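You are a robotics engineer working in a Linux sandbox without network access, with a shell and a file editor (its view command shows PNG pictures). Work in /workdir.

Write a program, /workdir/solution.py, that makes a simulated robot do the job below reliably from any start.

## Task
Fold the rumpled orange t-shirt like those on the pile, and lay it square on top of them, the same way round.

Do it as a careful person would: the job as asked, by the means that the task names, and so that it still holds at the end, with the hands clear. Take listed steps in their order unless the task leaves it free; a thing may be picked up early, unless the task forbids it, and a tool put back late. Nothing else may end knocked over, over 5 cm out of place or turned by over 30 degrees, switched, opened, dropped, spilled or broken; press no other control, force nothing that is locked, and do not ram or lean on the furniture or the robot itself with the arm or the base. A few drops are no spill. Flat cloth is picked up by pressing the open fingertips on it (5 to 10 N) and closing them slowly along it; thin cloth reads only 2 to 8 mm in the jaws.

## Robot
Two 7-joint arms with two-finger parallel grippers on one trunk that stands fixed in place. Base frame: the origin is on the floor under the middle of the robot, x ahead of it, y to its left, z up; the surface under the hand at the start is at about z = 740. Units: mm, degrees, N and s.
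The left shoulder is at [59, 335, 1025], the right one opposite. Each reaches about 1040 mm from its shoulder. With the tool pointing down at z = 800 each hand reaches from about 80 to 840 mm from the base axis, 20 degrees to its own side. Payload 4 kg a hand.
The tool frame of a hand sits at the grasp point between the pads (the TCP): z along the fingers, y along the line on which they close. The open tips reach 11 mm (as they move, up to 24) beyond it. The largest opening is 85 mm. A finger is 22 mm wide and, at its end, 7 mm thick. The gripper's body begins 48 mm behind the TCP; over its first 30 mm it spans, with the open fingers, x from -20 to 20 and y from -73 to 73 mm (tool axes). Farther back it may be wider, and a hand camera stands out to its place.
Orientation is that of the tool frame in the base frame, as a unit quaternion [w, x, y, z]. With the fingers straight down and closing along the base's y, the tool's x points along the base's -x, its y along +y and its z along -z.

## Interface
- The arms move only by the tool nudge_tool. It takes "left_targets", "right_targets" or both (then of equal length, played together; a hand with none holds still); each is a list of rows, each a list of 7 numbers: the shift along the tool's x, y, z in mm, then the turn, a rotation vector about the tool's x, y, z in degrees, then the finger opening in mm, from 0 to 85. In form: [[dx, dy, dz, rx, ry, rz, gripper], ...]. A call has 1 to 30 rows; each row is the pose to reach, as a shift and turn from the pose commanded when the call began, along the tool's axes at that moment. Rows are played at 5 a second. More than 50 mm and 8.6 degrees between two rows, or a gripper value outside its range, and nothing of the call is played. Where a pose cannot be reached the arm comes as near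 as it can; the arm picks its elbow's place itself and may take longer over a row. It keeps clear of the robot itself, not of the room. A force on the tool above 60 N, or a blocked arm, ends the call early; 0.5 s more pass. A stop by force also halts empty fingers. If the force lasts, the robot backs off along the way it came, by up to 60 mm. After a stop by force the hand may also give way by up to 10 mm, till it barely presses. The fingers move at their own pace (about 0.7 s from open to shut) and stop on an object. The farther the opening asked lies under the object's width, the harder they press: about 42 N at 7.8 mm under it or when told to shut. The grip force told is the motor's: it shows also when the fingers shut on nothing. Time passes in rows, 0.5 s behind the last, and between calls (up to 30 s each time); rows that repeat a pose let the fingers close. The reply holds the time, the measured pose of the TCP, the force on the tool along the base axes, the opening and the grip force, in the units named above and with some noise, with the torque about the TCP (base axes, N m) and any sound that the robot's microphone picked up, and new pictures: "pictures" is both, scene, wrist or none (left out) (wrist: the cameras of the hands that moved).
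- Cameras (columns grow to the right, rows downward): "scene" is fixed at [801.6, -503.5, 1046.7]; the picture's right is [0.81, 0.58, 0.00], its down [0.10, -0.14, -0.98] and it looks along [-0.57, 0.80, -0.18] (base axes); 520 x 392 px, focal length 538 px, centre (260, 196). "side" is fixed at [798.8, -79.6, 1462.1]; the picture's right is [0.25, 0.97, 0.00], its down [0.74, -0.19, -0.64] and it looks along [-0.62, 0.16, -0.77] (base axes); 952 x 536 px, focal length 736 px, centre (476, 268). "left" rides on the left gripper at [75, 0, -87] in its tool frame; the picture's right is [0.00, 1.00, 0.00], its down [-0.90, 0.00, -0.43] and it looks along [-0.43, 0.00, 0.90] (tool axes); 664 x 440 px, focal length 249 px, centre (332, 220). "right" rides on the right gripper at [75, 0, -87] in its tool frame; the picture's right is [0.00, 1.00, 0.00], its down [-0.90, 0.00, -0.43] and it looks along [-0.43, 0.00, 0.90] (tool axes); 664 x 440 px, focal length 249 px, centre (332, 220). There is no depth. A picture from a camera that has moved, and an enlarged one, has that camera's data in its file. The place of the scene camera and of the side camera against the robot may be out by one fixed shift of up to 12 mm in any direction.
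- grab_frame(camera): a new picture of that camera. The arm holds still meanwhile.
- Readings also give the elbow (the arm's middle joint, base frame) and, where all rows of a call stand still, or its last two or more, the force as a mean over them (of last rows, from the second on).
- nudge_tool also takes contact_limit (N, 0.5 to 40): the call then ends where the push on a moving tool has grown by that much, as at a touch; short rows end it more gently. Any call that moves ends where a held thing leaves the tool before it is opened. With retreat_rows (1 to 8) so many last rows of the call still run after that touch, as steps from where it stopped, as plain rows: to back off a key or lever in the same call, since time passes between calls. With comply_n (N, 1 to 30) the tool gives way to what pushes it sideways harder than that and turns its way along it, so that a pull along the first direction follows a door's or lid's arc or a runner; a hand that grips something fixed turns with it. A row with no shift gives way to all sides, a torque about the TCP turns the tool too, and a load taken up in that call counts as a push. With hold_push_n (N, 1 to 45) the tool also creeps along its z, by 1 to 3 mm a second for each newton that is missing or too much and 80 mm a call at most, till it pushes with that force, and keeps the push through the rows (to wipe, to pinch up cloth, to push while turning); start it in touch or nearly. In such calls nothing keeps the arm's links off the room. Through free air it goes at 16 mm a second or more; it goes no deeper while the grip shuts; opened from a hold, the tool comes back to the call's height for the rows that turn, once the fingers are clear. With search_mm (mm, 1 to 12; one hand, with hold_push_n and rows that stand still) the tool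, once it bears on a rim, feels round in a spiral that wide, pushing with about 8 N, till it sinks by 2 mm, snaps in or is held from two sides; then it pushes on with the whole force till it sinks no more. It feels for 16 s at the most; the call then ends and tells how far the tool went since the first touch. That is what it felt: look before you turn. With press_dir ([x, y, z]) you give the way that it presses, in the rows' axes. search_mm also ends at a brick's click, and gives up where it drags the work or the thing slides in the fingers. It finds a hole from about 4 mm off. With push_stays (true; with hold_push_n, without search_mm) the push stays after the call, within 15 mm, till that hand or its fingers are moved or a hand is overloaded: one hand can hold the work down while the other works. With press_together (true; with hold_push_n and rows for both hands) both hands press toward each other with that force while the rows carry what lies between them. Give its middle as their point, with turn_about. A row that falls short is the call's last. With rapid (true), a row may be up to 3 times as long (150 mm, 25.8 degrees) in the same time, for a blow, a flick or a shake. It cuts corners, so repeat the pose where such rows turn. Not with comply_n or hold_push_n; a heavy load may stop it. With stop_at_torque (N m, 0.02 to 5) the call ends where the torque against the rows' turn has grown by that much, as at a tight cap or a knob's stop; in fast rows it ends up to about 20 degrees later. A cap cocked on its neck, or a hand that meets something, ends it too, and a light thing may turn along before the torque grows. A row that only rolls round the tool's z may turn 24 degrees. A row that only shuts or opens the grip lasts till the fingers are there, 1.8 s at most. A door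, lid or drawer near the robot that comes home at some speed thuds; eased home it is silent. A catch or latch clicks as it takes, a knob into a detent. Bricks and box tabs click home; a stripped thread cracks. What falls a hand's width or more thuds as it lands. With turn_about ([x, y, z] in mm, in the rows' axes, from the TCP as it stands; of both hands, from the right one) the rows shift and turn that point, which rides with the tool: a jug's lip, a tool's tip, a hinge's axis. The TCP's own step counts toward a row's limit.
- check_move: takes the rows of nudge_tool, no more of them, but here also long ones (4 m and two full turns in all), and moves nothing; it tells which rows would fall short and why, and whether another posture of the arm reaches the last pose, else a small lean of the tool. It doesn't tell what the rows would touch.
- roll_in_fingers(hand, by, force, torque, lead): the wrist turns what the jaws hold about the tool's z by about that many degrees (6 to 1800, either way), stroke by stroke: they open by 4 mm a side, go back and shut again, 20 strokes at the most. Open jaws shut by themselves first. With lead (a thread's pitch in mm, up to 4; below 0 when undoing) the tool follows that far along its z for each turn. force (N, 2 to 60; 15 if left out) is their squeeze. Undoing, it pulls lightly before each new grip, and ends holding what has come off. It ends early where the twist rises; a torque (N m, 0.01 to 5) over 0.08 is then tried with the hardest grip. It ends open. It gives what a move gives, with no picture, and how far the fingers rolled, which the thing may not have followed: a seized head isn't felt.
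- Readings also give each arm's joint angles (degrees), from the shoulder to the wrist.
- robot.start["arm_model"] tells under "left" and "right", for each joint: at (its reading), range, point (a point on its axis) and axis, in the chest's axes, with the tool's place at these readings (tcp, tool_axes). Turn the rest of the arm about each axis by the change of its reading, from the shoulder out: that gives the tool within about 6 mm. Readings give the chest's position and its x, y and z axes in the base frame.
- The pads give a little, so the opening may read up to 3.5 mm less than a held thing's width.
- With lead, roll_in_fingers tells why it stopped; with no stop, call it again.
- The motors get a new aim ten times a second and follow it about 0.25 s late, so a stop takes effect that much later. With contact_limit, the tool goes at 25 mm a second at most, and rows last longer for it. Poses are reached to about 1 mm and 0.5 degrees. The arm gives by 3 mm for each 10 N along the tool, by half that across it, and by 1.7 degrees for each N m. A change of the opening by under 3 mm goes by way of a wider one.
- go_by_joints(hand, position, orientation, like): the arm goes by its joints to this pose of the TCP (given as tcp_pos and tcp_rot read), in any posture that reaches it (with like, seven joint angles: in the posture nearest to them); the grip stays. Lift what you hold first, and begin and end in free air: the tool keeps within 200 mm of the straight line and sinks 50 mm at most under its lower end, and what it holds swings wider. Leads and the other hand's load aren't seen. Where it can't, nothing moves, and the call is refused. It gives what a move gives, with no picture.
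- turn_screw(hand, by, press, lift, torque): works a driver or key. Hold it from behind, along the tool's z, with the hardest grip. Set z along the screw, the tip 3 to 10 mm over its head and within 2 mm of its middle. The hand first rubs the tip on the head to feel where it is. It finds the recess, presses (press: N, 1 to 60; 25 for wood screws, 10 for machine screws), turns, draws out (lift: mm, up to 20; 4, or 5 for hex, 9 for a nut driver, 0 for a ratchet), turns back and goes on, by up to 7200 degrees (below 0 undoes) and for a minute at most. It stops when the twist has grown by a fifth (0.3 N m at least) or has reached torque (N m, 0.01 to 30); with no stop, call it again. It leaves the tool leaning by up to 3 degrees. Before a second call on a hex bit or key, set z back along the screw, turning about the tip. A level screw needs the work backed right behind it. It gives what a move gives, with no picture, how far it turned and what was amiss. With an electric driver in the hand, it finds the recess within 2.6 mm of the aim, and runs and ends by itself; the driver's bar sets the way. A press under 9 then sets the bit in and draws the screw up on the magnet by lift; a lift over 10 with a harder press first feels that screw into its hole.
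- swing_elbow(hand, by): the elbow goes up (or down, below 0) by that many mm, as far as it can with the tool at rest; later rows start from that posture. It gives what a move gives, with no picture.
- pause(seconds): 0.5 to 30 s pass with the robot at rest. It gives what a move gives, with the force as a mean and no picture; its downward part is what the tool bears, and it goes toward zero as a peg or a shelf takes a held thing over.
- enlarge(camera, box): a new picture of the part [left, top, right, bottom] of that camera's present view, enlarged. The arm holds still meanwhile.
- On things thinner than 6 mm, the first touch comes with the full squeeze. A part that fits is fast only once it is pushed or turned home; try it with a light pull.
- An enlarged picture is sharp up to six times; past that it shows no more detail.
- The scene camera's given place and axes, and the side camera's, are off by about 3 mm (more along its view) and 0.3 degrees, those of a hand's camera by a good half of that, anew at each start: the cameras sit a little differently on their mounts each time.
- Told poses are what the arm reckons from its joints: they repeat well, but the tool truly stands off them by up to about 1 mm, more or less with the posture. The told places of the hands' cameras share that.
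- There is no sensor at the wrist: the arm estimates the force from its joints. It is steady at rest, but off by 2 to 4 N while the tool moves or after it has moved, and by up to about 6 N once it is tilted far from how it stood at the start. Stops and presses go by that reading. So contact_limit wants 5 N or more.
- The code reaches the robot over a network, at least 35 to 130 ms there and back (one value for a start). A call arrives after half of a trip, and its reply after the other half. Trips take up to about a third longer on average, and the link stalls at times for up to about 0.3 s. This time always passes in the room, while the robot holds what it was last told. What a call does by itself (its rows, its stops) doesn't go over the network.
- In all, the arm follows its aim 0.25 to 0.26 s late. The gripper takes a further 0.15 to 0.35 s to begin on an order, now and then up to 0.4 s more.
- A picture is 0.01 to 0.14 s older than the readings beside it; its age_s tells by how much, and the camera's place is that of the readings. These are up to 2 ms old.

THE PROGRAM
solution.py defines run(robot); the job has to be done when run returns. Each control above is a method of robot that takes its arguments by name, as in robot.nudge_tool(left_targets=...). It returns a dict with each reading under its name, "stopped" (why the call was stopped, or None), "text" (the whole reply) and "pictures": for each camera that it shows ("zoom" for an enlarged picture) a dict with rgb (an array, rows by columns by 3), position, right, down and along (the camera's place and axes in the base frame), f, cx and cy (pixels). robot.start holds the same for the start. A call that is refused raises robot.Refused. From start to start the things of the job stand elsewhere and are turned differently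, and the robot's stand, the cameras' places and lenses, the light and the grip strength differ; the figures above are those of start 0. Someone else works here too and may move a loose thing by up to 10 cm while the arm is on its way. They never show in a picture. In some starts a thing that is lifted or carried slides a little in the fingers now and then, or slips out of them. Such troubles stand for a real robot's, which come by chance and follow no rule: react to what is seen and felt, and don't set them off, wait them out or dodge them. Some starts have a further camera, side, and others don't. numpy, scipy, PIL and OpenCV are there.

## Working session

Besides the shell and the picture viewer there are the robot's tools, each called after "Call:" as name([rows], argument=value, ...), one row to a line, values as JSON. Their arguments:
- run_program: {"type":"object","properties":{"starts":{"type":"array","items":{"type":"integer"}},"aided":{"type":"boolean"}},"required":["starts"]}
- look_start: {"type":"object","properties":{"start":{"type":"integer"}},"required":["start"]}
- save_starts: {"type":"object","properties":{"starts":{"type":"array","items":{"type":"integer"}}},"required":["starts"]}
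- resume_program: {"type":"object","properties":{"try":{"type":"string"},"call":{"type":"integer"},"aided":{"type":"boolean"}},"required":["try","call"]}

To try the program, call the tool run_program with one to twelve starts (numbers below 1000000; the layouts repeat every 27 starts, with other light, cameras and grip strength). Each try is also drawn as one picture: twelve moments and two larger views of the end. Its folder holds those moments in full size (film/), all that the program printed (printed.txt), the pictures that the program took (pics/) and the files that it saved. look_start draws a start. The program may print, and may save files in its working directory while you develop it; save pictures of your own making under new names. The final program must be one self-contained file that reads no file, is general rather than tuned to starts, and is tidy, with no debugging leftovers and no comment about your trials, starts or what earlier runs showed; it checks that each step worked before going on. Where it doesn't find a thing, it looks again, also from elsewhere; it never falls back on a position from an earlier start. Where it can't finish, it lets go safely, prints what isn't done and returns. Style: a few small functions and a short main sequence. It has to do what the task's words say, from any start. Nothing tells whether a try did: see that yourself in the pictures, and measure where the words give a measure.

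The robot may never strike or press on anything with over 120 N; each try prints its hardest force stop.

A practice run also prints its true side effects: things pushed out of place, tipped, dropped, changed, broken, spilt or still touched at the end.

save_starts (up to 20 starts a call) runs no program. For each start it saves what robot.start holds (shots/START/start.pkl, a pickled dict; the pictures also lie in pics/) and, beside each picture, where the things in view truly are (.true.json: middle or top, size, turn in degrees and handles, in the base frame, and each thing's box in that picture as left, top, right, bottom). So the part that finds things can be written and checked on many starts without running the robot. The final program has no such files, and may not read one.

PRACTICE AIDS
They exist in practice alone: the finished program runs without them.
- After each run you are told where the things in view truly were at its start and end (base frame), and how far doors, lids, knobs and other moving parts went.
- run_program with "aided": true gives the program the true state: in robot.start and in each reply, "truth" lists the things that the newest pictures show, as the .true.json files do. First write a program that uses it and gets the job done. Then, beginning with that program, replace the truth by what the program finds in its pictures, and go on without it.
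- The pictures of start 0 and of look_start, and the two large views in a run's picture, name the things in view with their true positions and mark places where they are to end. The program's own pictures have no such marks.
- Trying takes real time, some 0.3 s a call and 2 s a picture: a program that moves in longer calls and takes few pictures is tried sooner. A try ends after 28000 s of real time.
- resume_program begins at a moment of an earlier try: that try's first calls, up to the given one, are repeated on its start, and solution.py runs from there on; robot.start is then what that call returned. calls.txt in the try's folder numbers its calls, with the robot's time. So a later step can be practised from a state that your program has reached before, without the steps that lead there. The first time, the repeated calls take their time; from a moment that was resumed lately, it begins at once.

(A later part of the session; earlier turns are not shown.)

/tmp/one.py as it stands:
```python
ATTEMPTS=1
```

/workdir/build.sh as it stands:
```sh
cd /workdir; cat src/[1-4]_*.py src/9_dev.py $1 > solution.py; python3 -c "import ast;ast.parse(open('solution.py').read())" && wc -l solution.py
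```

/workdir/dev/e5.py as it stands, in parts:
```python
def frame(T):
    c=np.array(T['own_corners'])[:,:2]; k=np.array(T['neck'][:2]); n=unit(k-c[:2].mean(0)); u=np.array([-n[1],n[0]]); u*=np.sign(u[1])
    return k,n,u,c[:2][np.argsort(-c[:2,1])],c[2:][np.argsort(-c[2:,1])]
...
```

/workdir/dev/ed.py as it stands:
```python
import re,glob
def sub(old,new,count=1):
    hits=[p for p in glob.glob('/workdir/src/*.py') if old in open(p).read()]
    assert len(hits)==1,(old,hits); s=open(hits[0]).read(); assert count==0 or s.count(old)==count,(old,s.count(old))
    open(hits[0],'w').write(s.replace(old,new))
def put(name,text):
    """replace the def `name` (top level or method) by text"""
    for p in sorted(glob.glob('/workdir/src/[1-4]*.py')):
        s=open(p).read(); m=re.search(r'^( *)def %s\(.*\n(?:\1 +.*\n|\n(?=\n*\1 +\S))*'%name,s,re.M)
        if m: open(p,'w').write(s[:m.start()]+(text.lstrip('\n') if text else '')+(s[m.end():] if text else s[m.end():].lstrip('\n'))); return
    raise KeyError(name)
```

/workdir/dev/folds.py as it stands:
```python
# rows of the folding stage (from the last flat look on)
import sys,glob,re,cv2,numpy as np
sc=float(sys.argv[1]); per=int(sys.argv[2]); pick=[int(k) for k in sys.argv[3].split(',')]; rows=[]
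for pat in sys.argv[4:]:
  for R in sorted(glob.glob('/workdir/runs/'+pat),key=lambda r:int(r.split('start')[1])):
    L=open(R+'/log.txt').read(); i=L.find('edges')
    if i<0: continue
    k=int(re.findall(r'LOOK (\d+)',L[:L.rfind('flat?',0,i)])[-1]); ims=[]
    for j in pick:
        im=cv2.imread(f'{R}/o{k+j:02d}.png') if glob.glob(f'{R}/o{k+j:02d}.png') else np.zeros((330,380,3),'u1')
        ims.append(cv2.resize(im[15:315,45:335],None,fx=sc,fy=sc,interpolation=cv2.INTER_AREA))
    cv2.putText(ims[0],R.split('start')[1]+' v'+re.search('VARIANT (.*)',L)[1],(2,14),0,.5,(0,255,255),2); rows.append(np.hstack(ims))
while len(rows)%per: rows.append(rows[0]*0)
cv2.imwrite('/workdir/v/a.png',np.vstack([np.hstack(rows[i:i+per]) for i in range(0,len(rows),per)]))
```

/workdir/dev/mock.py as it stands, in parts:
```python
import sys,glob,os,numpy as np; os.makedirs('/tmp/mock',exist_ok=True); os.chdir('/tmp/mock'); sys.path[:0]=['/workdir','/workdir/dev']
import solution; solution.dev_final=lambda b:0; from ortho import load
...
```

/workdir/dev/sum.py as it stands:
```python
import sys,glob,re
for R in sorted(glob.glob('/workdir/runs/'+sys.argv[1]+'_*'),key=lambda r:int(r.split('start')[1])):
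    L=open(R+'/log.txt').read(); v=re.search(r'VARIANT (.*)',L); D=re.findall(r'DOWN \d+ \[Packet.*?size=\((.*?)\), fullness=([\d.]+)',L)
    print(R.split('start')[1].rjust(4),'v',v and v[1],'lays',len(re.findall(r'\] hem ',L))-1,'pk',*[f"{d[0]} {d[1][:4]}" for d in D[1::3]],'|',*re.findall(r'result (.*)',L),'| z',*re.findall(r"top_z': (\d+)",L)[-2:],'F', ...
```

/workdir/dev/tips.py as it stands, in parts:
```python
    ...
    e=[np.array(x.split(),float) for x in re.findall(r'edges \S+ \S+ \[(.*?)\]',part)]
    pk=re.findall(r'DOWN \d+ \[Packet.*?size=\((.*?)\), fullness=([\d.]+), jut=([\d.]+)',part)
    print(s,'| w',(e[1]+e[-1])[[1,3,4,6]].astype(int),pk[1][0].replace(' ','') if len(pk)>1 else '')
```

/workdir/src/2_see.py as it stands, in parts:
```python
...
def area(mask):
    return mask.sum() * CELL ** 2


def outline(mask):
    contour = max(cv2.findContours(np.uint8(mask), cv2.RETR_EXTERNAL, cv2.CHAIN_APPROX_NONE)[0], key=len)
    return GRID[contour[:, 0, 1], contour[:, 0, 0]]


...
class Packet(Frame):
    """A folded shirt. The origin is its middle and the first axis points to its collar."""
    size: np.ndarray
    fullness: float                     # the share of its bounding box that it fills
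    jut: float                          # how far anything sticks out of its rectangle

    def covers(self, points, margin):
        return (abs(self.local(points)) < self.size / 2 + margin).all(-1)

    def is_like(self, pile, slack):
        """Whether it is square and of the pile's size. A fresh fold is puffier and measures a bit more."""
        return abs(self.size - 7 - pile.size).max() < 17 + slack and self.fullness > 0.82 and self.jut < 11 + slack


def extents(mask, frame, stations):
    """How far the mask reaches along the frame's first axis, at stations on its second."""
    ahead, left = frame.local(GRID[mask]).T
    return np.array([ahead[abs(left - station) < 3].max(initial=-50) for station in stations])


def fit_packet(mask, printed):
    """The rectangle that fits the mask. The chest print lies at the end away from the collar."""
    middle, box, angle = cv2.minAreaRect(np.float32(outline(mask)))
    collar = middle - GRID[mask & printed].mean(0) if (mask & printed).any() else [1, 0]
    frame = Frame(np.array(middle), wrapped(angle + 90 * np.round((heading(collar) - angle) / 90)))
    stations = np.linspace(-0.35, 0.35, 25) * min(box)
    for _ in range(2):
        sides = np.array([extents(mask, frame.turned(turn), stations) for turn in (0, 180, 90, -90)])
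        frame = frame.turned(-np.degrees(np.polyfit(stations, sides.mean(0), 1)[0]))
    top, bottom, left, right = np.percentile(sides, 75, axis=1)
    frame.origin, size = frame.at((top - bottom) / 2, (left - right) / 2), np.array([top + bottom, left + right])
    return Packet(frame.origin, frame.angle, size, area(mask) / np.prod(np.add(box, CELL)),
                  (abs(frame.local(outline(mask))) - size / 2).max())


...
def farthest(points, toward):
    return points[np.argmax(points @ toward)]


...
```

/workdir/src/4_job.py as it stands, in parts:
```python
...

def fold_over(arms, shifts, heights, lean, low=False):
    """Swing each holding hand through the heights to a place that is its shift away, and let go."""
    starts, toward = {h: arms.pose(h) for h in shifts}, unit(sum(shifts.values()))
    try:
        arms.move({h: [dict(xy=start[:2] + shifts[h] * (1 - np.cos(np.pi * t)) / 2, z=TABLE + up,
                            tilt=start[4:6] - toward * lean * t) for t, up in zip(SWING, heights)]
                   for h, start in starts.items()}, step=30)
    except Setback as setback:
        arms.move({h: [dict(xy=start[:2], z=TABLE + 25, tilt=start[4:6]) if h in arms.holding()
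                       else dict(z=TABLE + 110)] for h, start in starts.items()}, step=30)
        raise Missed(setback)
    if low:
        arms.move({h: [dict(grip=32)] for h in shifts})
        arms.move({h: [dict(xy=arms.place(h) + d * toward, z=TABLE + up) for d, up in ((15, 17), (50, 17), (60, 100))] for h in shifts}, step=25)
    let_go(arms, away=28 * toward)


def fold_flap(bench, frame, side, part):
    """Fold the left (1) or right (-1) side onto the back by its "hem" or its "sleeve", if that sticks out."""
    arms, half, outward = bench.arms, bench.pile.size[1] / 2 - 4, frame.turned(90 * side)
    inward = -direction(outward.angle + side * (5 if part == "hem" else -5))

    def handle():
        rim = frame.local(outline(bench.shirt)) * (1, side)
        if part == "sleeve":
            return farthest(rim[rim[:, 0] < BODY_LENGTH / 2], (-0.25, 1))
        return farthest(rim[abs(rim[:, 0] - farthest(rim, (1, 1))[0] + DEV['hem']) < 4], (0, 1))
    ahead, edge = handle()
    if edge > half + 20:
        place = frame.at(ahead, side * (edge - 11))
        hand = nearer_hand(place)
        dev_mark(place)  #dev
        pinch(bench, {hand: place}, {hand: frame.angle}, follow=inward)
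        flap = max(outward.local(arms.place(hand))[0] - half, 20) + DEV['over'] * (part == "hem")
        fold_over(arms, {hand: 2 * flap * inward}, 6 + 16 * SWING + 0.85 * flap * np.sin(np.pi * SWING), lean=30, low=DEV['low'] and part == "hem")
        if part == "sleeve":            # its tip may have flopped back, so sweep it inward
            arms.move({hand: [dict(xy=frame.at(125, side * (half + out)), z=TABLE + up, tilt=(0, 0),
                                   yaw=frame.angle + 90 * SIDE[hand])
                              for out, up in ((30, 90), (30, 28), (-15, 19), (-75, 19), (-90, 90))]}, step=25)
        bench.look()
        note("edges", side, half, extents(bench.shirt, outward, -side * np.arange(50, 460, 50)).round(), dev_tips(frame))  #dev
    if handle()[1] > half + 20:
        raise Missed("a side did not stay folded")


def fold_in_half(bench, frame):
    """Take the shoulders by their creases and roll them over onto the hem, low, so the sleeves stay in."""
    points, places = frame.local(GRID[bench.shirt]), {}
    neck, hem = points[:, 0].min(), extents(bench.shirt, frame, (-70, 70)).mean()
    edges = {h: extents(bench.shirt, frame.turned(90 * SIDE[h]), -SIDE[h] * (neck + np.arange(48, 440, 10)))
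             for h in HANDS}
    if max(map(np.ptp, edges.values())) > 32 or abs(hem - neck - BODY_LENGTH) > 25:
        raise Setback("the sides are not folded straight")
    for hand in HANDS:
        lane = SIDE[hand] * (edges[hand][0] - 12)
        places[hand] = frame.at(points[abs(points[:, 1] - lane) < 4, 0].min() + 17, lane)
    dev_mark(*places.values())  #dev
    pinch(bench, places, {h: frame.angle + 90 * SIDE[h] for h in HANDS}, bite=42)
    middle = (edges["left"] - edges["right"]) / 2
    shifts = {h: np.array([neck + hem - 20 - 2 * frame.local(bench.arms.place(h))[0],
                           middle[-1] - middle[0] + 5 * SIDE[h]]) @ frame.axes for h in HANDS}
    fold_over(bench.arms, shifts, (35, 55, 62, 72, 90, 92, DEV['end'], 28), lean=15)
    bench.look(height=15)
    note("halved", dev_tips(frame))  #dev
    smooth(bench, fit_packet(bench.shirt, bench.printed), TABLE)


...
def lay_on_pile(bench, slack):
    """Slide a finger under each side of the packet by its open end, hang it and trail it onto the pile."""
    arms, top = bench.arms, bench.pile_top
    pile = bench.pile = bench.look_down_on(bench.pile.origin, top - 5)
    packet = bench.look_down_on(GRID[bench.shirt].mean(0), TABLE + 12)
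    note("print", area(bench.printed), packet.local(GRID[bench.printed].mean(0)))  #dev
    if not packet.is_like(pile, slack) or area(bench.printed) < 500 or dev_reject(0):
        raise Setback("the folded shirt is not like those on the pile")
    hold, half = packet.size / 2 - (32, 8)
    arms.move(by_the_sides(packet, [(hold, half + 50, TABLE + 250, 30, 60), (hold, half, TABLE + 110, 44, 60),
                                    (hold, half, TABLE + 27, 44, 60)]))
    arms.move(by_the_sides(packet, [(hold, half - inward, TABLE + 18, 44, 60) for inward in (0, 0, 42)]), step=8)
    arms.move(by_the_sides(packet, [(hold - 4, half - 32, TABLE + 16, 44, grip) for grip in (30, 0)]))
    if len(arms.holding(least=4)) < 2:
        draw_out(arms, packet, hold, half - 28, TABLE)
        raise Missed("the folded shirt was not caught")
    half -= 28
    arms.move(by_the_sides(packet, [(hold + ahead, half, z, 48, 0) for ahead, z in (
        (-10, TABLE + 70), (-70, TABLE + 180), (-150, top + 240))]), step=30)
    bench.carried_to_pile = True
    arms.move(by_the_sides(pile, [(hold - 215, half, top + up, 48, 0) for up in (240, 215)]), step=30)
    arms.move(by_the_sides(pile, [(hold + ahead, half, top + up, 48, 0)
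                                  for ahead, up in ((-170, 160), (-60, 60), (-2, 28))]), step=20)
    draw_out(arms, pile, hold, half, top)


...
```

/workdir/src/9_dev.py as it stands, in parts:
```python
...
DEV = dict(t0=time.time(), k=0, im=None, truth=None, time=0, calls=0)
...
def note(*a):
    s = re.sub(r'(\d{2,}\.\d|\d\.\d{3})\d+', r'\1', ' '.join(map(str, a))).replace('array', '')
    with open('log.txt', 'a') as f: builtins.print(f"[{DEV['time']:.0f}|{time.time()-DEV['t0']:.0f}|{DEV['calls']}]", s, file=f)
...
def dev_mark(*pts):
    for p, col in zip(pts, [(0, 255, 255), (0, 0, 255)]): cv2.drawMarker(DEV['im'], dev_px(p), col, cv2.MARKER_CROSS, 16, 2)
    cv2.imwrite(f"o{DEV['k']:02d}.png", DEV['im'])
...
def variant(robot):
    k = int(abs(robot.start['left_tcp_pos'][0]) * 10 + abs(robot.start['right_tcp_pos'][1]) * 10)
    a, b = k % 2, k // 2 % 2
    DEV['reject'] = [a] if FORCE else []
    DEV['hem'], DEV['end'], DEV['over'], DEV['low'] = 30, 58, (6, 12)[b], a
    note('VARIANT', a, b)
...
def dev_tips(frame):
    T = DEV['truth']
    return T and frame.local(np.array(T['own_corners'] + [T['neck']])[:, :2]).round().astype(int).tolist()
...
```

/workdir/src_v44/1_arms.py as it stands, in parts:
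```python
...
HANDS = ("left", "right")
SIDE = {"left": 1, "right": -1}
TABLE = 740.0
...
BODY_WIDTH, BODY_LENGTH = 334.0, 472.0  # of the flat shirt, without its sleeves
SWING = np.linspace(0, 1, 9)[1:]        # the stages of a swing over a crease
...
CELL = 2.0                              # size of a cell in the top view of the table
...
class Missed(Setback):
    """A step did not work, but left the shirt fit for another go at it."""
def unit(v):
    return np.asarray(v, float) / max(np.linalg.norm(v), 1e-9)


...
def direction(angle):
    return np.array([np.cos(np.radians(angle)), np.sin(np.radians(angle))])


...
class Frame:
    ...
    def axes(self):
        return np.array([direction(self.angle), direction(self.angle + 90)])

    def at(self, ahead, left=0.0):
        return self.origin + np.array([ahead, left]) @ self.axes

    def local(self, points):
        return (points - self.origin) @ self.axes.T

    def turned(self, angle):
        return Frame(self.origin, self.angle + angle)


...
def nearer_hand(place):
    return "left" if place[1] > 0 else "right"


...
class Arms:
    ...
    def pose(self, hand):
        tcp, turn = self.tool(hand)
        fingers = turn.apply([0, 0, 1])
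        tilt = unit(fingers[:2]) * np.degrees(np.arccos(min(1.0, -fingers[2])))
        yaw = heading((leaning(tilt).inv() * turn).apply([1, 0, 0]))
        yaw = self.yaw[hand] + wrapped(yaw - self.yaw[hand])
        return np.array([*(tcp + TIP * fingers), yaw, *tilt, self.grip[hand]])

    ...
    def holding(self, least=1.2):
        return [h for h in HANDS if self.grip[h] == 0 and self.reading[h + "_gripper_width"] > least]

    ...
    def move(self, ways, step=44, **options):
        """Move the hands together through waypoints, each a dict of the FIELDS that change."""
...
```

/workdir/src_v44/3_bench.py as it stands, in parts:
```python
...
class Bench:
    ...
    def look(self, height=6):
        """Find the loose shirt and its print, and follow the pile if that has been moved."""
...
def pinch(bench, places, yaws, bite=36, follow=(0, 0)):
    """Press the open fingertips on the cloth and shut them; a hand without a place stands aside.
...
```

```bash
cd /workdir; python3 dev/tips.py 046; python3 dev/sum.py 046; python3 dev/folds.py 0.62 2 3,4,5,7,8 '046_*'
```

```text
046 29  | (158,198) (168, 21,z20)   2   2 | (140,209) (178, 12,z17)  27  25 | w [204 206 199 178] [236.1,228.1]
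046 31  | (156,190) (146, 25,z37)  18  18 | (156,189) (187, 16,z15)  16  18 | w [200 200 203 190] [230.3,209.5]
046 32  | (160,203) (180,  5,z33) -13 -21 | (145,169) (127, 25,z23)  51  60 | w [179 182 187 178] [225.5,210.]
046 34  | (147,210) (163,  0,z11) -11 -11 | (161,203) (188, 21,z15)  37  38 | w [205 206 209 200] [232.4,234.1]
046 35  | (144,201) (169,  4,z 9)  -2  -3 | (117,251) (150,-29,z32)  -8  -8 | w [208 204 206 200] [233.9,223.8]
046 36  | (115,258) (177,-12,z15) -16 -17 | (146,190) (183, 21,z31)  36  37 | w [180 183 180 176] [233.4,228.6]
046 38  | (136,184) (125, 21,z19)  25  25 | (150,170) (170, 27,z23)  38  40 | w [198 198 202 194] [234.3,206.]
046 40  | (162,167) (168, 21,z26)  12  11 | (130,181) (162, 32,z25)  34  31 | w [196 194 196 186] [238.3,217.8]
046 41  | (166,196) (160, 33,z31)  28  28 | (143,233) (161,-14,z33)  -7  -8 | w [202 192 188 188] [230.1,213.9]
046 43  | (166,166) (163, 28,z31)  13  12 | (149,185) (181, 14,z30)  23  24 | w [192 192 188 182] [237.,204.9]
046 44  | (153,202) (175,  4,z10) -11  -9 | (154,180) (170,  8,z33)  49  50 | w [180 188 190 186] [236.8,210.1]
046 45  | (129,196) (135, 33,z11)  34  35 | (144,167) (156, 29,z36)  35  36 | w [184 182 186 182] [237.9,208.5]
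  29 v 0 1 lays 3 pk [236.1, 228.1] 0.84 [243.1, 234.3] 0.86 | [15.2 17.7] [11.7 26.9] 0.862 2.678 | z 772 815 F 9.8
  31 v 0 1 lays 3 pk [230.3, 209.5] 0.88 | [4.3 6.4] [ 0.5 10.3] 0.882 -0.088 | z 780 816 F 7.5
  32 v 0 0 lays 4 pk [225.5, 210. ] 0.85 | [6.1 7.1] [2.3 8. ] 0.879 0.685 | z 771 811 F 7.7
  34 v 0 0 lays 3 pk [232.4, 234.1] 0.89 | | z 779 779 F 9.2
  35 v 1 0 lays 3 pk [233.9, 223.8] 0.86 | [ 3.2 18. ] [ 4.7 21. ] 0.896 1.578 | z 774 810 F 7.6
  36 v 1 1 lays 3 pk [233.4, 228.6] 0.86 | | z 775 775 F 7.2
  38 v 1 0 lays 4 pk [234.3, 206. ] 0.89 | [18.7  4.3] [14.9  5.5] 0.885 -2.097 | z 771 817 F 9.9
  40 v 0 0 lays 3 pk [238.3, 217.8] 0.88 | [7.4 9.6] [ 7.6 15.1] 0.881 0.125 | z 775 812 F 8.0
  41 v 1 0 lays 4 pk [230.1, 213.9] 0.92 | [0.4 4.6] [-0.7  9.2] 0.901 1.855 | z 774 812 F 7.7
  43 v 0 1 lays 4 pk [237. , 204.9] 0.89 | [3.4 6.9] [2.8 2.3] 0.906 2.551 | z 772 815 F 7.9
  44 v 0 0 lays 3 pk [236.8, 210.1] 0.94 | [9.4 6. ] [ 8.4 10.8] 0.929 0.617 | z 776 815 F 9.6
  45 v 0 0 lays 4 pk [237.9, 208.5] 0.90 | [9.6 6.5] [9.  5.7] 0.919 0.957 | z 774 814 F 8.3
```

View /workdir/v/a.png

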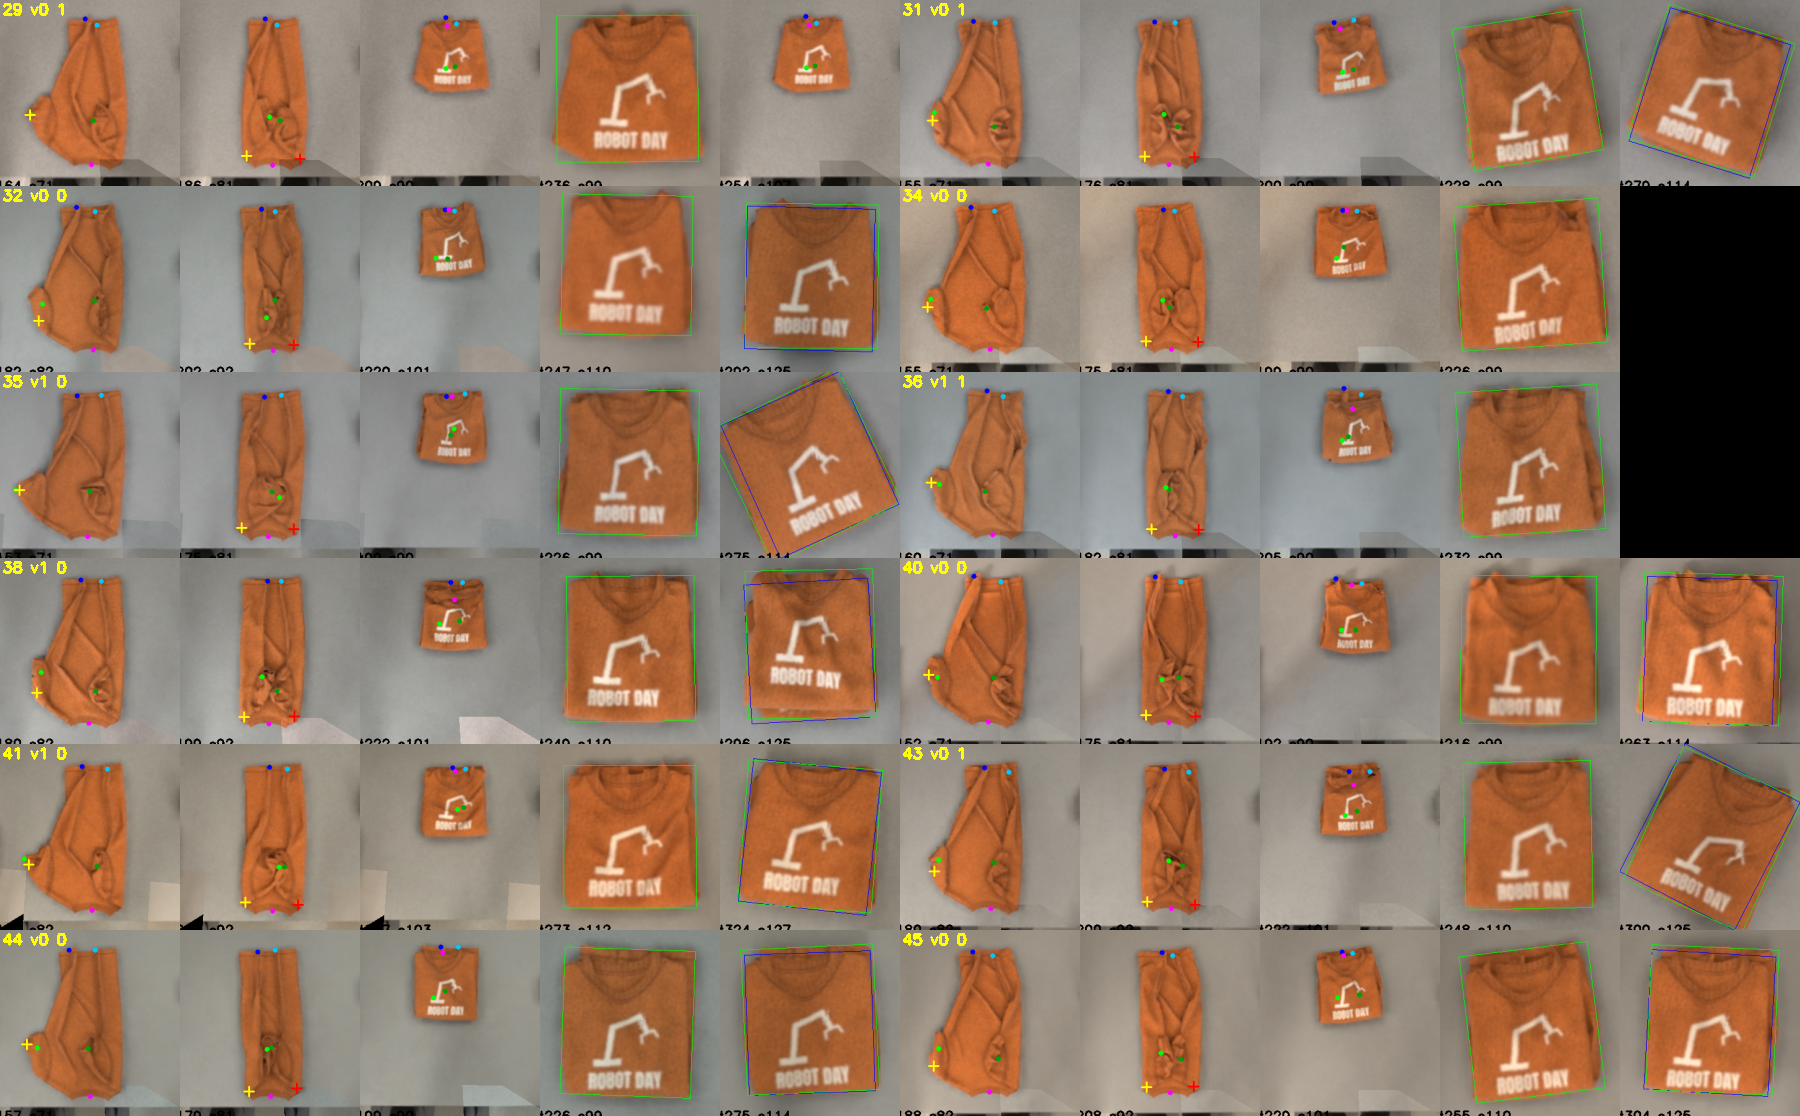

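```bash
cd /workdir && cat > /tmp/e.py <<'EOF'
import sys; sys.path.insert(0,'/workdir/dev')
from ed import *
put('let_go','''
def let_go(arms, toward=np.zeros(2), way=((28, 35), (28, 78))):
    """Open the shut hands and draw them off through (onward, up) stations. Returns where they let go."""
    places = {h: arms.place(h) for h in HANDS if arms.grip[h] == 0}
    if places:
        arms.move({h: [dict(grip=32)] for h in places})
        arms.move({h: [dict(xy=places[h] + onward * toward, z=arms.pose(h)[2] + up) for onward, up in way]
                   for h in places})
    return list(places.values())
''')
put('fold_over','''
def swing(arms, shifts, heights, lean):
    """Swing each holding hand through the heights to a place that is its shift away; after a slip, go back."""
    starts, toward = {h: arms.pose(h) for h in shifts}, unit(sum(shifts.values()))
    try:
        arms.move({h: [dict(xy=start[:2] + shifts[h] * (1 - np.cos(np.pi * t)) / 2, z=TABLE + up,
                            tilt=start[4:6] - toward * lean * t) for t, up in zip(SWING, heights)]
                   for h, start in starts.items()}, step=30)
    except Setback as setback:
        arms.move({h: [dict(xy=start[:2], z=TABLE + 25, tilt=start[4:6]) if h in arms.holding()
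                       else dict(z=TABLE + 110)] for h, start in starts.items()}, step=30)
        raise Missed(setback)
''')
put('fold_flap','''
def fold_flap(bench, frame, side, part):
    """Fold the left (1) or right (-1) side onto the back by its "hem" or its "sleeve", if that sticks out."""
    arms, half, outward = bench.arms, bench.pile.size[1] / 2 - 4, frame.turned(90 * side)
    slant, extra = (5, DEV['over']) if part == "hem" else (-5, DEV['sleeve'])
    inward = -direction(outward.angle + side * slant)

    def handle():
        rim = frame.local(outline(bench.shirt)) * (1, side)
        if part == "sleeve":
            return farthest(rim[rim[:, 0] < BODY_LENGTH / 2], (-0.25, 1))
        return farthest(rim[abs(rim[:, 0] - farthest(rim, (1, 1))[0] + 30) < 4], (0, 1))
    ahead, edge = handle()
    if edge > half + 20:
        place = frame.at(ahead, side * (edge - 11))
        hand = nearer_hand(place)
        dev_mark(place)  #dev
        pinch(bench, {hand: place}, {hand: frame.angle}, follow=inward)
        flap = max(outward.local(arms.place(hand))[0] - half, 20) + extra
        swing(arms, {hand: 2 * flap * inward}, 6 + 16 * SWING + 0.85 * flap * np.sin(np.pi * SWING), lean=30)
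        if part == "hem":               # drawn off low, the outer finger lays the corner flat
            let_go(arms, inward, ((15, -5), (32, -5), (50, -5), (55, 25), (60, 78)))
        else:                           # the sleeve's tip may flop back, so it is swept inward
            let_go(arms, inward)
            arms.move({hand: [dict(xy=frame.at(125, side * (half + out)), z=TABLE + up, tilt=(0, 0),
                                   yaw=frame.angle + 90 * SIDE[hand])
                              for out, up in ((30, 90), (30, 28), (-15, 19), (-80, 18), (-95, 90))]}, step=25)
        bench.look()
        note("edges", side, half, extents(bench.shirt, outward, -side * np.arange(50, 460, 50)).round(), dev_tips(frame))  #dev
    if handle()[1] > half + 20:
        raise Missed("a side did not stay folded")
''')
sub('''    fold_over(bench.arms, shifts, (35, 55, 62, 72, 90, 92, DEV['end'], 28), lean=15)
''','''    swing(bench.arms, shifts, (35, 55, 62, 72, 90, 92, 58, 28), lean=15)
    let_go(bench.arms, frame.axes[0])
''')
sub('''DEV['hem'], DEV['end'], DEV['over'], DEV['low'] = 30, 58, (6, 12)[b], a''','''DEV['over'], DEV['sleeve'] = (-2, 2)[a], (2, 6)[b]''')
sub('''    size: np.ndarray
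''','''    size: np.ndarray
    collar_end: float                   # its width near the collar
''')
sub('''    return Packet(frame.origin, frame.angle, size, area(mask) / np.prod(np.add(box, CELL)),
                  (abs(frame.local(outline(mask))) - size / 2).max())''','''    fullness, jut = area(mask) / np.prod(np.add(box, CELL)), (abs(frame.local(outline(mask))) - size / 2).max()
    return Packet(frame.origin, frame.angle, size, sides[2, 0] + sides[3, -1], fullness, jut)''')
sub('''    hold, half = packet.size / 2 - (32, 8)''','''    hold, half = packet.size[0] / 2 - 32, packet.collar_end / 2 - 4''')
EOF
python3 /tmp/e.py && sed -i 's/size=\\((\.\*?)\\), fullness/size=\\((.*?)\\), .*?fullness/' dev/sum.py dev/tips.py && grep -c '\.\*?fullness' dev/sum.py dev/tips.py; sh build.sh /tmp/one.py && python3 dev/mock.py 026_start1 2>&1 | tail -3
```

```text
dev/sum.py:1
dev/tips.py:1
922 solution.py
026_start1 returned
```

Call:
run_program(starts=[27,28,30,37,39,42,46,48,49,50,52,53], aided=true)

```text
start 27: the program ran to its end; ended at 226 s after 100 calls; force stops 0; side effects: none; picture: runs/047_start27/film.png
truly, at the start (base frame, mm): orange t-shirt middle [485.0, -40.0, 764.0], its own corners (two of the hem, then the upper outer ends) [[416.0, -38.0, 741.0], [442.0, -39.0, 742.0], [509.0, -91.0, 741.0], [432.0, 81.0, 741.0]], the middle of its top edge [540.0, 0.0, 742.0], 21% lying open; folded orange t-shirt middle [468.0, 375.0, 771.0], turned -104.0 degrees; folded orange t-shirt middle [478.0, 373.0, 750.0], turned -106.0 degrees; green plug middle [521.0, -441.0, 746.0], turned -90.0 degrees
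truly, at the end (base frame, mm): orange t-shirt middle [637.0, -87.0, 753.0], its own corners (two of the hem, then the upper outer ends) [[767.0, -71.0, 751.0], [773.0, -106.0, 757.0], [606.0, -107.0, 745.0], [594.0, -56.0, 747.0]], the middle of its top edge [744.0, -83.0, 760.0], 26% lying open; folded orange t-shirt middle [468.0, 375.0, 771.0], turned -104.0 degrees
Setback: the folded shirt is not like those on the pile
Not done: the shirt does not lie neatly folded on the pile.

start 28: the program ran to its end; ended at 224 s after 100 calls; force stops 0; side effects: none; picture: runs/047_start28/film.png
truly, at the start (base frame, mm): orange t-shirt middle [441.0, 24.0, 764.0], its own corners (two of the hem, then the upper outer ends) [[372.0, 33.0, 741.0], [398.0, 28.0, 742.0], [460.0, -30.0, 741.0], [400.0, 150.0, 741.0]], the middle of its top edge [499.0, 58.0, 742.0], 21% lying open; folded orange t-shirt middle [424.0, 302.0, 771.0], turned -105.0 degrees; folded orange t-shirt middle [434.0, 301.0, 750.0], turned -108.0 degrees; green plug middle [471.0, -441.0, 746.0], turned -90.0 degrees
truly, at the end (base frame, mm): orange t-shirt middle [683.0, -118.0, 753.0], its own corners (two of the hem, then the upper outer ends) [[789.0, -147.0, 755.0], [789.0, -167.0, 754.0], [654.0, -110.0, 745.0], [695.0, -65.0, 762.0]], the middle of its top edge [793.0, -137.0, 758.0], 24% lying open; folded orange t-shirt middle [424.0, 302.0, 771.0], turned -105.0 degrees
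Setback: the folded shirt is not like those on the pile
Not done: the shirt does not lie neatly folded on the pile.

start 30: the program ran to its end; ended at 216 s after 94 calls; force stops 0; side effects: none; picture: runs/047_start30/film.png
truly, at the start (base frame, mm): orange t-shirt middle [444.0, 299.0, 764.0], its own corners (two of the hem, then the upper outer ends) [[379.0, 273.0, 741.0], [404.0, 282.0, 742.0], [486.0, 261.0, 741.0], [346.0, 388.0, 741.0]], the middle of its top edge [478.0, 357.0, 742.0], 20% lying open; folded orange t-shirt middle [541.0, 629.0, 771.0], turned -103.0 degrees; green plug middle [521.0, -141.0, 746.0], turned -90.0 degrees; folded orange t-shirt middle [551.0, 626.0, 750.0], turned -106.0 degrees
truly, at the end (base frame, mm): orange t-shirt middle [514.0, 196.0, 749.0], its own corners (two of the hem, then the upper outer ends) [[717.0, 178.0, 762.0], [750.0, 146.0, 757.0], [452.0, 217.0, 757.0], [406.0, 217.0, 774.0]], the middle of its top edge [296.0, 207.0, 742.0], 52% lying open
Setback: the sides are not folded straight
Not done: the shirt does not lie neatly folded on the pile.

start 37: the program ran to its end; ended at 277 s after 115 calls; force stops 0; side effects: none; picture: runs/047_start37/film.png
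truly, at the start (base frame, mm): orange t-shirt middle [537.0, 46.0, 764.0], its own corners (two of the hem, then the upper outer ends) [[468.0, 37.0, 741.0], [494.0, 39.0, 742.0], [568.0, -1.0, 741.0], [466.0, 157.0, 741.0]], the middle of its top edge [585.0, 93.0, 742.0], 21% lying open; green plug middle [621.0, -441.0, 746.0], turned -90.0 degrees; folded orange t-shirt middle [569.0, 448.0, 771.0], turned -91.0 degrees; folded orange t-shirt middle [578.0, 450.0, 750.0], turned -93.0 degrees
truly, at the end (base frame, mm): orange t-shirt middle [551.0, 448.0, 793.0], its own corners (two of the hem, then the upper outer ends) [[672.0, 482.0, 791.0], [667.0, 387.0, 791.0], [508.0, 434.0, 792.0], [522.0, 442.0, 789.0]], the middle of its top edge [646.0, 447.0, 792.0], 30% lying open; folded orange t-shirt middle [569.0, 448.0, 771.0], turned -91.0 degrees; folded orange t-shirt middle [578.0, 450.0, 750.0], turned -93.0 degrees
truly, parts that move: brown mailer right inner wall turns from 90 (shut) to 0 (open) degrees: 0 at the start, 0 to 0 on the way, 0 at the end; brown mailer right wall top turns from 90 (shut) to 0 (open) degrees: 0 at the start, 0 to 0 on the way, 0 at the end; brown mailer right outer wall turns from 90 (shut) to 0 (open) degrees: -0 at the start, -0 to -0 on the way, -0 at the end; brown mailer right front ear turns from 90 (shut) to 0 (open) degrees: -0 at the start, -0 to -0 on the way, -0 at the end; brown mailer right back ear turns from 90 (shut) to 0 (open) degrees: 0 at the start, 0 to 0 on the way, 0 at the end; brown mailer right lid wing turns from 90 (shut) to 0 (open) degrees: 0 at the start, 0 to 0 on the way, 0 at the end; brown mailer front wall turns from 90 (shut) to 0 (open) degrees: 0 at the start, 0 to 0 on the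 way, 0 at the end; brown mailer back wall turns from 90 (shut) to 0 (open) degrees: -0 at the start, -0 to -0 on the way, -0 at the end

start 39: the program ran to its end; ended at 281 s after 115 calls; force stops 0; side effects: none; picture: runs/047_start39/film.png
truly, at the start (base frame, mm): orange t-shirt middle [581.0, -13.0, 764.0], its own corners (two of the hem, then the upper outer ends) [[513.0, -25.0, 741.0], [539.0, -22.0, 742.0], [615.0, -58.0, 741.0], [504.0, 94.0, 741.0]], the middle of its top edge [626.0, 37.0, 742.0], 21% lying open; folded orange t-shirt middle [567.0, 310.0, 771.0], turned -117.0 degrees; folded orange t-shirt middle [577.0, 314.0, 750.0], turned -119.0 degrees
truly, at the end (base frame, mm): orange t-shirt middle [569.0, 308.0, 794.0], its own corners (two of the hem, then the upper outer ends) [[648.0, 278.0, 796.0], [642.0, 225.0, 794.0], [540.0, 290.0, 787.0], [560.0, 351.0, 794.0]], the middle of its top edge [662.0, 261.0, 787.0], 26% lying open; folded orange t-shirt middle [567.0, 310.0, 771.0], turned -117.0 degrees; folded orange t-shirt middle [577.0, 314.0, 750.0], turned -119.0 degrees
truly, parts that move: brown mailer right inner wall turns from 90 (shut) to 0 (open) degrees: 0 at the start, 0 to 0 on the way, 0 at the end; brown mailer right wall top turns from 90 (shut) to 0 (open) degrees: 0 at the start, 0 to 0 on the way, 0 at the end; brown mailer right outer wall turns from 90 (shut) to 0 (open) degrees: -0 at the start, -0 to -0 on the way, -0 at the end; brown mailer right front ear turns from 90 (shut) to 0 (open) degrees: -0 at the start, -0 to -0 on the way, -0 at the end; brown mailer right back ear turns from 90 (shut) to 0 (open) degrees: 0 at the start, 0 to 0 on the way, 0 at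 the end; brown mailer right lid wing turns from 90 (shut) to 0 (open) degrees: 0 at the start, 0 to 0 on the way, 0 at the end

start 42: the program ran to its end; ended at 180 s after 82 calls; force stops 0; side effects: none; picture: runs/047_start42/film.png
truly, at the start (base frame, mm): orange t-shirt middle [607.0, -165.0, 764.0], its own corners (two of the hem, then the upper outer ends) [[548.0, -201.0, 741.0], [570.0, -189.0, 742.0], [655.0, -196.0, 741.0], [497.0, -92.0, 741.0]], the middle of its top edge [631.0, -102.0, 742.0], 20% lying open; folded orange t-shirt middle [559.0, 105.0, 771.0], turned -63.0 degrees; folded orange t-shirt middle [566.0, 113.0, 750.0], turned -66.0 degrees; green plug middle [621.0, -641.0, 746.0], turned -90.0 degrees
truly, at the end (base frame, mm): orange t-shirt middle [601.0, -343.0, 747.0], its own corners (two of the hem, then the upper outer ends) [[819.0, -347.0, 758.0], [841.0, -382.0, 752.0], [533.0, -332.0, 753.0], [505.0, -376.0, 770.0]], the middle of its top edge [383.0, -346.0, 742.0], 53% lying open
Setback: the sides are not folded straight
Not done: the shirt does not lie neatly folded on the pile.

start 46: the program ran to its end; ended at 274 s after 115 calls; force stops 0; side effects: none; picture: runs/047_start46/film.png
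truly, at the start (base frame, mm): orange t-shirt middle [594.0, -81.0, 764.0], its own corners (two of the hem, then the upper outer ends) [[526.0, -68.0, 741.0], [551.0, -74.0, 742.0], [609.0, -136.0, 741.0], [561.0, 47.0, 741.0]], the middle of its top edge [654.0, -51.0, 742.0], 21% lying open; folded orange t-shirt middle [531.0, 227.0, 771.0], turned -79.0 degrees; folded orange t-shirt middle [542.0, 239.0, 750.0], turned -82.0 degrees; green plug middle [621.0, -541.0, 746.0], turned -90.0 degrees
truly, at the end (base frame, mm): orange t-shirt middle [519.0, 231.0, 793.0], its own corners (two of the hem, then the upper outer ends) [[637.0, 269.0, 799.0], [639.0, 215.0, 797.0], [498.0, 192.0, 799.0], [485.0, 215.0, 788.0]], the middle of its top edge [622.0, 244.0, 789.0], 28% lying open; folded orange t-shirt middle [531.0, 227.0, 771.0], turned -79.0 degrees; folded orange t-shirt middle [542.0, 239.0, 750.0], turned -82.0 degrees
truly, parts that move: brown mailer right inner wall turns from 90 (shut) to 0 (open) degrees: 0 at the start, 0 to 0 on the way, 0 at the end; brown mailer right wall top turns from 90 (shut) to 0 (open) degrees: 0 at the start, 0 to 0 on the way, 0 at the end; brown mailer right front ear turns from 90 (shut) to 0 (open) degrees: -0 at the start, -0 to -0 on the way, -0 at the end; brown mailer right outer wall turns from 90 (shut) to 0 (open) degrees: -0 at the start, -0 to -0 on the way, -0 at the end; brown mailer right back ear turns from 90 (shut) to 0 (open) degrees: 0 at the start, 0 to 0 on the way, 0 at the end; brown mailer right lid wing turns from 90 (shut) to 0 (open) degrees: 0 at the start, 0 to 0 on the way, 0 at the end; brown mailer back wall turns from 90 (shut) to 0 (open) degrees: -0 at the start, -0 to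 -0 on the way, -0 at the end; brown mailer lid turns from 90 (shut) to 0 (open) degrees: -0 at the start, -0 to -0 on the way, -0 at the end

start 48: the program ran to its end; ended at 177 s after 82 calls; force stops 0; side effects: none; picture: runs/047_start48/film.png
truly, at the start (base frame, mm): orange t-shirt middle [514.0, 12.0, 764.0], its own corners (two of the hem, then the upper outer ends) [[446.0, 0.0, 741.0], [472.0, 3.0, 742.0], [548.0, -34.0, 741.0], [437.0, 120.0, 741.0]], the middle of its top edge [560.0, 62.0, 742.0], 21% lying open; folded orange t-shirt middle [537.0, 391.0, 771.0], turned -104.0 degrees; folded orange t-shirt middle [547.0, 389.0, 750.0], turned -107.0 degrees
truly, at the end (base frame, mm): orange t-shirt middle [517.0, -73.0, 749.0], its own corners (two of the hem, then the upper outer ends) [[753.0, -63.0, 756.0], [741.0, -120.0, 764.0], [435.0, -94.0, 768.0], [445.0, -52.0, 752.0]], the middle of its top edge [299.0, -49.0, 742.0], 49% lying open
Setback: the sides are not folded straight
Not done: the shirt does not lie neatly folded on the pile.

start 49: the program ran to its end; ended at 287 s after 123 calls; force stops 0; side effects: none; picture: runs/047_start49/film.png
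truly, at the start (base frame, mm): orange t-shirt middle [454.0, -1.0, 764.0], its own corners (two of the hem, then the upper outer ends) [[388.0, -21.0, 741.0], [413.0, -14.0, 742.0], [493.0, -42.0, 741.0], [365.0, 97.0, 741.0]], the middle of its top edge [494.0, 54.0, 742.0], 21% lying open; folded orange t-shirt middle [440.0, 384.0, 771.0], turned -102.0 degrees; folded orange t-shirt middle [450.0, 381.0, 750.0], turned -105.0 degrees; green plug middle [471.0, -391.0, 746.0], turned -90.0 degrees
truly, at the end (base frame, mm): orange t-shirt middle [422.0, 383.0, 793.0], its own corners (two of the hem, then the upper outer ends) [[541.0, 372.0, 794.0], [541.0, 323.0, 792.0], [376.0, 376.0, 789.0], [378.0, 425.0, 787.0]], the middle of its top edge [527.0, 373.0, 797.0], 28% lying open; folded orange t-shirt middle [440.0, 384.0, 771.0], turned -102.0 degrees; folded orange t-shirt middle [450.0, 381.0, 750.0], turned -105.0 degrees
truly, parts that move: brown mailer right inner wall turns from 90 (shut) to 0 (open) degrees: 0 at the start, 0 to 0 on the way, 0 at the end; brown mailer right wall top turns from 90 (shut) to 0 (open) degrees: 0 at the start, 0 to 0 on the way, 0 at the end; brown mailer right outer wall turns from 90 (shut) to 0 (open) degrees: -0 at the start, -0 to -0 on the way, -0 at the end; brown mailer right front ear turns from 90 (shut) to 0 (open) degrees: -0 at the start, -0 to -0 on the way, -0 at the end; brown mailer right back ear turns from 90 (shut) to 0 (open) degrees: 0 at the start, 0 to 0 on the way, 0 at the end; brown mailer right lid wing turns from 90 (shut) to 0 (open) degrees: 0 at the start, 0 to 0 on the way, 0 at the end; brown mailer lid turns from 90 (shut) to 0 (open) degrees: -0 at the start, -0 to -0 on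 the way, -0 at the end; brown mailer back wall turns from 90 (shut) to 0 (open) degrees: -0 at the start, -0 to -0 on the way, -0 at the end

start 50: the program ran to its end; ended at 315 s after 126 calls; force stops 0; side effects: none; picture: runs/047_start50/film.png
truly, at the start (base frame, mm): orange t-shirt middle [568.0, 95.0, 764.0], its own corners (two of the hem, then the upper outer ends) [[503.0, 70.0, 741.0], [527.0, 78.0, 742.0], [609.0, 57.0, 741.0], [472.0, 186.0, 741.0]], the middle of its top edge [603.0, 152.0, 742.0], 21% lying open; folded orange t-shirt middle [582.0, 455.0, 771.0], turned -74.0 degrees; green plug middle [571.0, -391.0, 746.0], turned -90.0 degrees; folded orange t-shirt middle [592.0, 468.0, 750.0], turned -77.0 degrees
truly, at the end (base frame, mm): orange t-shirt middle [569.0, 455.0, 794.0], its own corners (two of the hem, then the upper outer ends) [[669.0, 494.0, 790.0], [682.0, 454.0, 795.0], [564.0, 417.0, 789.0], [544.0, 466.0, 791.0]], the middle of its top edge [670.0, 478.0, 791.0], 27% lying open; folded orange t-shirt middle [582.0, 455.0, 771.0], turned -74.0 degrees; folded orange t-shirt middle [592.0, 468.0, 750.0], turned -77.0 degrees
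truly, parts that move: brown mailer right inner wall turns from 90 (shut) to 0 (open) degrees: 0 at the start, 0 to 0 on the way, 0 at the end; brown mailer right wall top turns from 90 (shut) to 0 (open) degrees: 0 at the start, 0 to 0 on the way, 0 at the end; brown mailer right outer wall turns from 90 (shut) to 0 (open) degrees: -0 at the start, -0 to -0 on the way, -0 at the end; brown mailer right front ear turns from 90 (shut) to 0 (open) degrees: -0 at the start, -0 to -0 on the way, -0 at the end; brown mailer right back ear turns from 90 (shut) to 0 (open) degrees: 0 at the start, 0 to 0 on the way, 0 at the end; brown mailer right lid wing turns from 90 (shut) to 0 (open) degrees: 0 at the start, 0 to 0 on the way, 0 at the end; brown mailer lid turns from 90 (shut) to 0 (open) degrees: -0 at the start, -0 to -0 on the way, -0 at the end; brown mailer tuck flap turns from 90 (shut) to 0 (open) degrees: -0 at the start, -0 to -0 on the way, -0 at the end

start 52: the program ran to its end; ended at 271 s after 114 calls; force stops 0; side effects: none; picture: runs/047_start52/film.png
truly, at the start (base frame, mm): orange t-shirt middle [611.0, -21.0, 764.0], its own corners (two of the hem, then the upper outer ends) [[542.0, -20.0, 741.0], [568.0, -21.0, 742.0], [636.0, -72.0, 741.0], [556.0, 99.0, 741.0]], the middle of its top edge [665.0, 20.0, 742.0], 21% lying open; folded orange t-shirt middle [570.0, 443.0, 771.0], turned -90.0 degrees; folded orange t-shirt middle [579.0, 447.0, 750.0], turned -92.0 degrees
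truly, at the end (base frame, mm): orange t-shirt middle [566.0, 447.0, 793.0], its own corners (two of the hem, then the upper outer ends) [[678.0, 438.0, 798.0], [680.0, 396.0, 790.0], [553.0, 499.0, 804.0], [540.0, 456.0, 786.0]], the middle of its top edge [678.0, 439.0, 802.0], 27% lying open; folded orange t-shirt middle [570.0, 443.0, 771.0], turned -90.0 degrees; folded orange t-shirt middle [579.0, 447.0, 750.0], turned -92.0 degrees
truly, parts that move: brown mailer right inner wall turns from 90 (shut) to 0 (open) degrees: 0 at the start, 0 to 0 on the way, 0 at the end; brown mailer right wall top turns from 90 (shut) to 0 (open) degrees: 0 at the start, 0 to 0 on the way, 0 at the end; brown mailer right outer wall turns from 90 (shut) to 0 (open) degrees: -0 at the start, -0 to -0 on the way, -0 at the end; brown mailer right front ear turns from 90 (shut) to 0 (open) degrees: -0 at the start, -0 to -0 on the way, -0 at the end; brown mailer right back ear turns from 90 (shut) to 0 (open) degrees: 0 at the start, 0 to 0 on the way, 0 at the end; brown mailer right lid wing turns from 90 (shut) to 0 (open) degrees: 0 at the start, 0 to 0 on the way, 0 at the end; brown mailer front wall turns from 90 (shut) to 0 (open) degrees: 0 at the start, 0 to 0 on the way, 0 at the end; brown mailer lid turns from 90 (shut) to 0 (open) degrees: -0 at the start, -0 to -0 on the way, -0 at the end

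start 53: the program ran to its end; ended at 311 s after 125 calls; force stops 0; side effects: none; picture: runs/047_start53/film.png
truly, at the start (base frame, mm): orange t-shirt middle [567.0, 103.0, 764.0], its own corners (two of the hem, then the upper outer ends) [[498.0, 95.0, 741.0], [524.0, 97.0, 742.0], [598.0, 55.0, 741.0], [497.0, 215.0, 741.0]], the middle of its top edge [615.0, 150.0, 742.0], 21% lying open; folded orange t-shirt middle [597.0, 487.0, 771.0], turned -82.0 degrees; folded orange t-shirt middle [608.0, 499.0, 750.0], turned -84.0 degrees; green plug middle [571.0, -291.0, 746.0], turned -90.0 degrees
truly, at the end (base frame, mm): orange t-shirt middle [596.0, 490.0, 793.0], its own corners (two of the hem, then the upper outer ends) [[699.0, 521.0, 791.0], [707.0, 466.0, 790.0], [564.0, 522.0, 792.0], [588.0, 470.0, 786.0]], the middle of its top edge [701.0, 510.0, 790.0], 26% lying open; folded orange t-shirt middle [597.0, 487.0, 771.0], turned -82.0 degrees; folded orange t-shirt middle [608.0, 499.0, 750.0], turned -84.0 degrees
truly, parts that move: brown mailer right inner wall turns from 90 (shut) to 0 (open) degrees: 0 at the start, 0 to 0 on the way, 0 at the end; brown mailer right wall top turns from 90 (shut) to 0 (open) degrees: 0 at the start, 0 to 0 on the way, 0 at the end; brown mailer right outer wall turns from 90 (shut) to 0 (open) degrees: -0 at the start, -0 to -0 on the way, -0 at the end; brown mailer right back ear turns from 90 (shut) to 0 (open) degrees: 0 at the start, 0 to 0 on the way, 0 at the end; brown mailer right front ear turns from 90 (shut) to 0 (open) degrees: -0 at the start, -0 to -0 on the way, -0 at the end; brown mailer back wall turns from 90 (shut) to 0 (open) degrees: -0 at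 the start, -0 to -0 on the way, -0 at the end
```

```bash
cd /workdir; python3 dev/sum.py 047; python3 dev/folds.py 0.62 2 1,2,3,4,7 '047_*'
```

```text
  27 v 1 0 lays 3 pk [241.9, 195.8] 0.85 | | z 777 777 F 7.6
  28 v 1 1 lays 3 pk [229.9, 183.9] 0.92 | | z 780 780 F 9.0
  30 v 1 0 lays 4 pk | | z 779 796 F 7.9
  37 v 0 1 lays 3 pk [245.1, 222.2] 0.91 | [ 9.4 10.3] [12.6 15.9] 0.863 0.710 | z 779 814 F 7.8
  39 v 0 1 lays 3 pk [229.1, 220.9] 0.88 | [11.8  8.7] [ 9.3 12.6] 0.856 1.560 | z 778 814 F 8.9
  42 v 0 0 lays 3 pk | | z 772 775 F 8.6
  46 v 1 0 lays 3 pk [240.9, 214.7] 0.91 | [8.9 4.6] [11.2  7.8] 0.900 0.611 | z 775 817 F 8.0
  48 v 1 0 lays 3 pk | | z 783 784 F 9.4
  49 v 1 1 lays 3 pk [244.8, 212.8] 0.89 | [5.2 8.4] [6.4 9.5] 0.848 2.121 | z 774 814 F 8.2
  50 v 1 1 lays 4 pk [242.6, 203.9] 0.89 | [6.9 5.6] [12.7  1.8] 0.898 3.360 | z 773 813 F 7.6
  52 v 0 1 lays 3 pk [236.1, 205.1] 0.90 | [10.   3.9] [5.9 5.5] 0.900 -1.814 | z 776 814 F 7.9
  53 v 0 1 lays 4 pk [232.8, 211.9] 0.90 | [7.1 3.4] [3.  4.7] 0.898 0.600 | z 772 814 F 8.0
```

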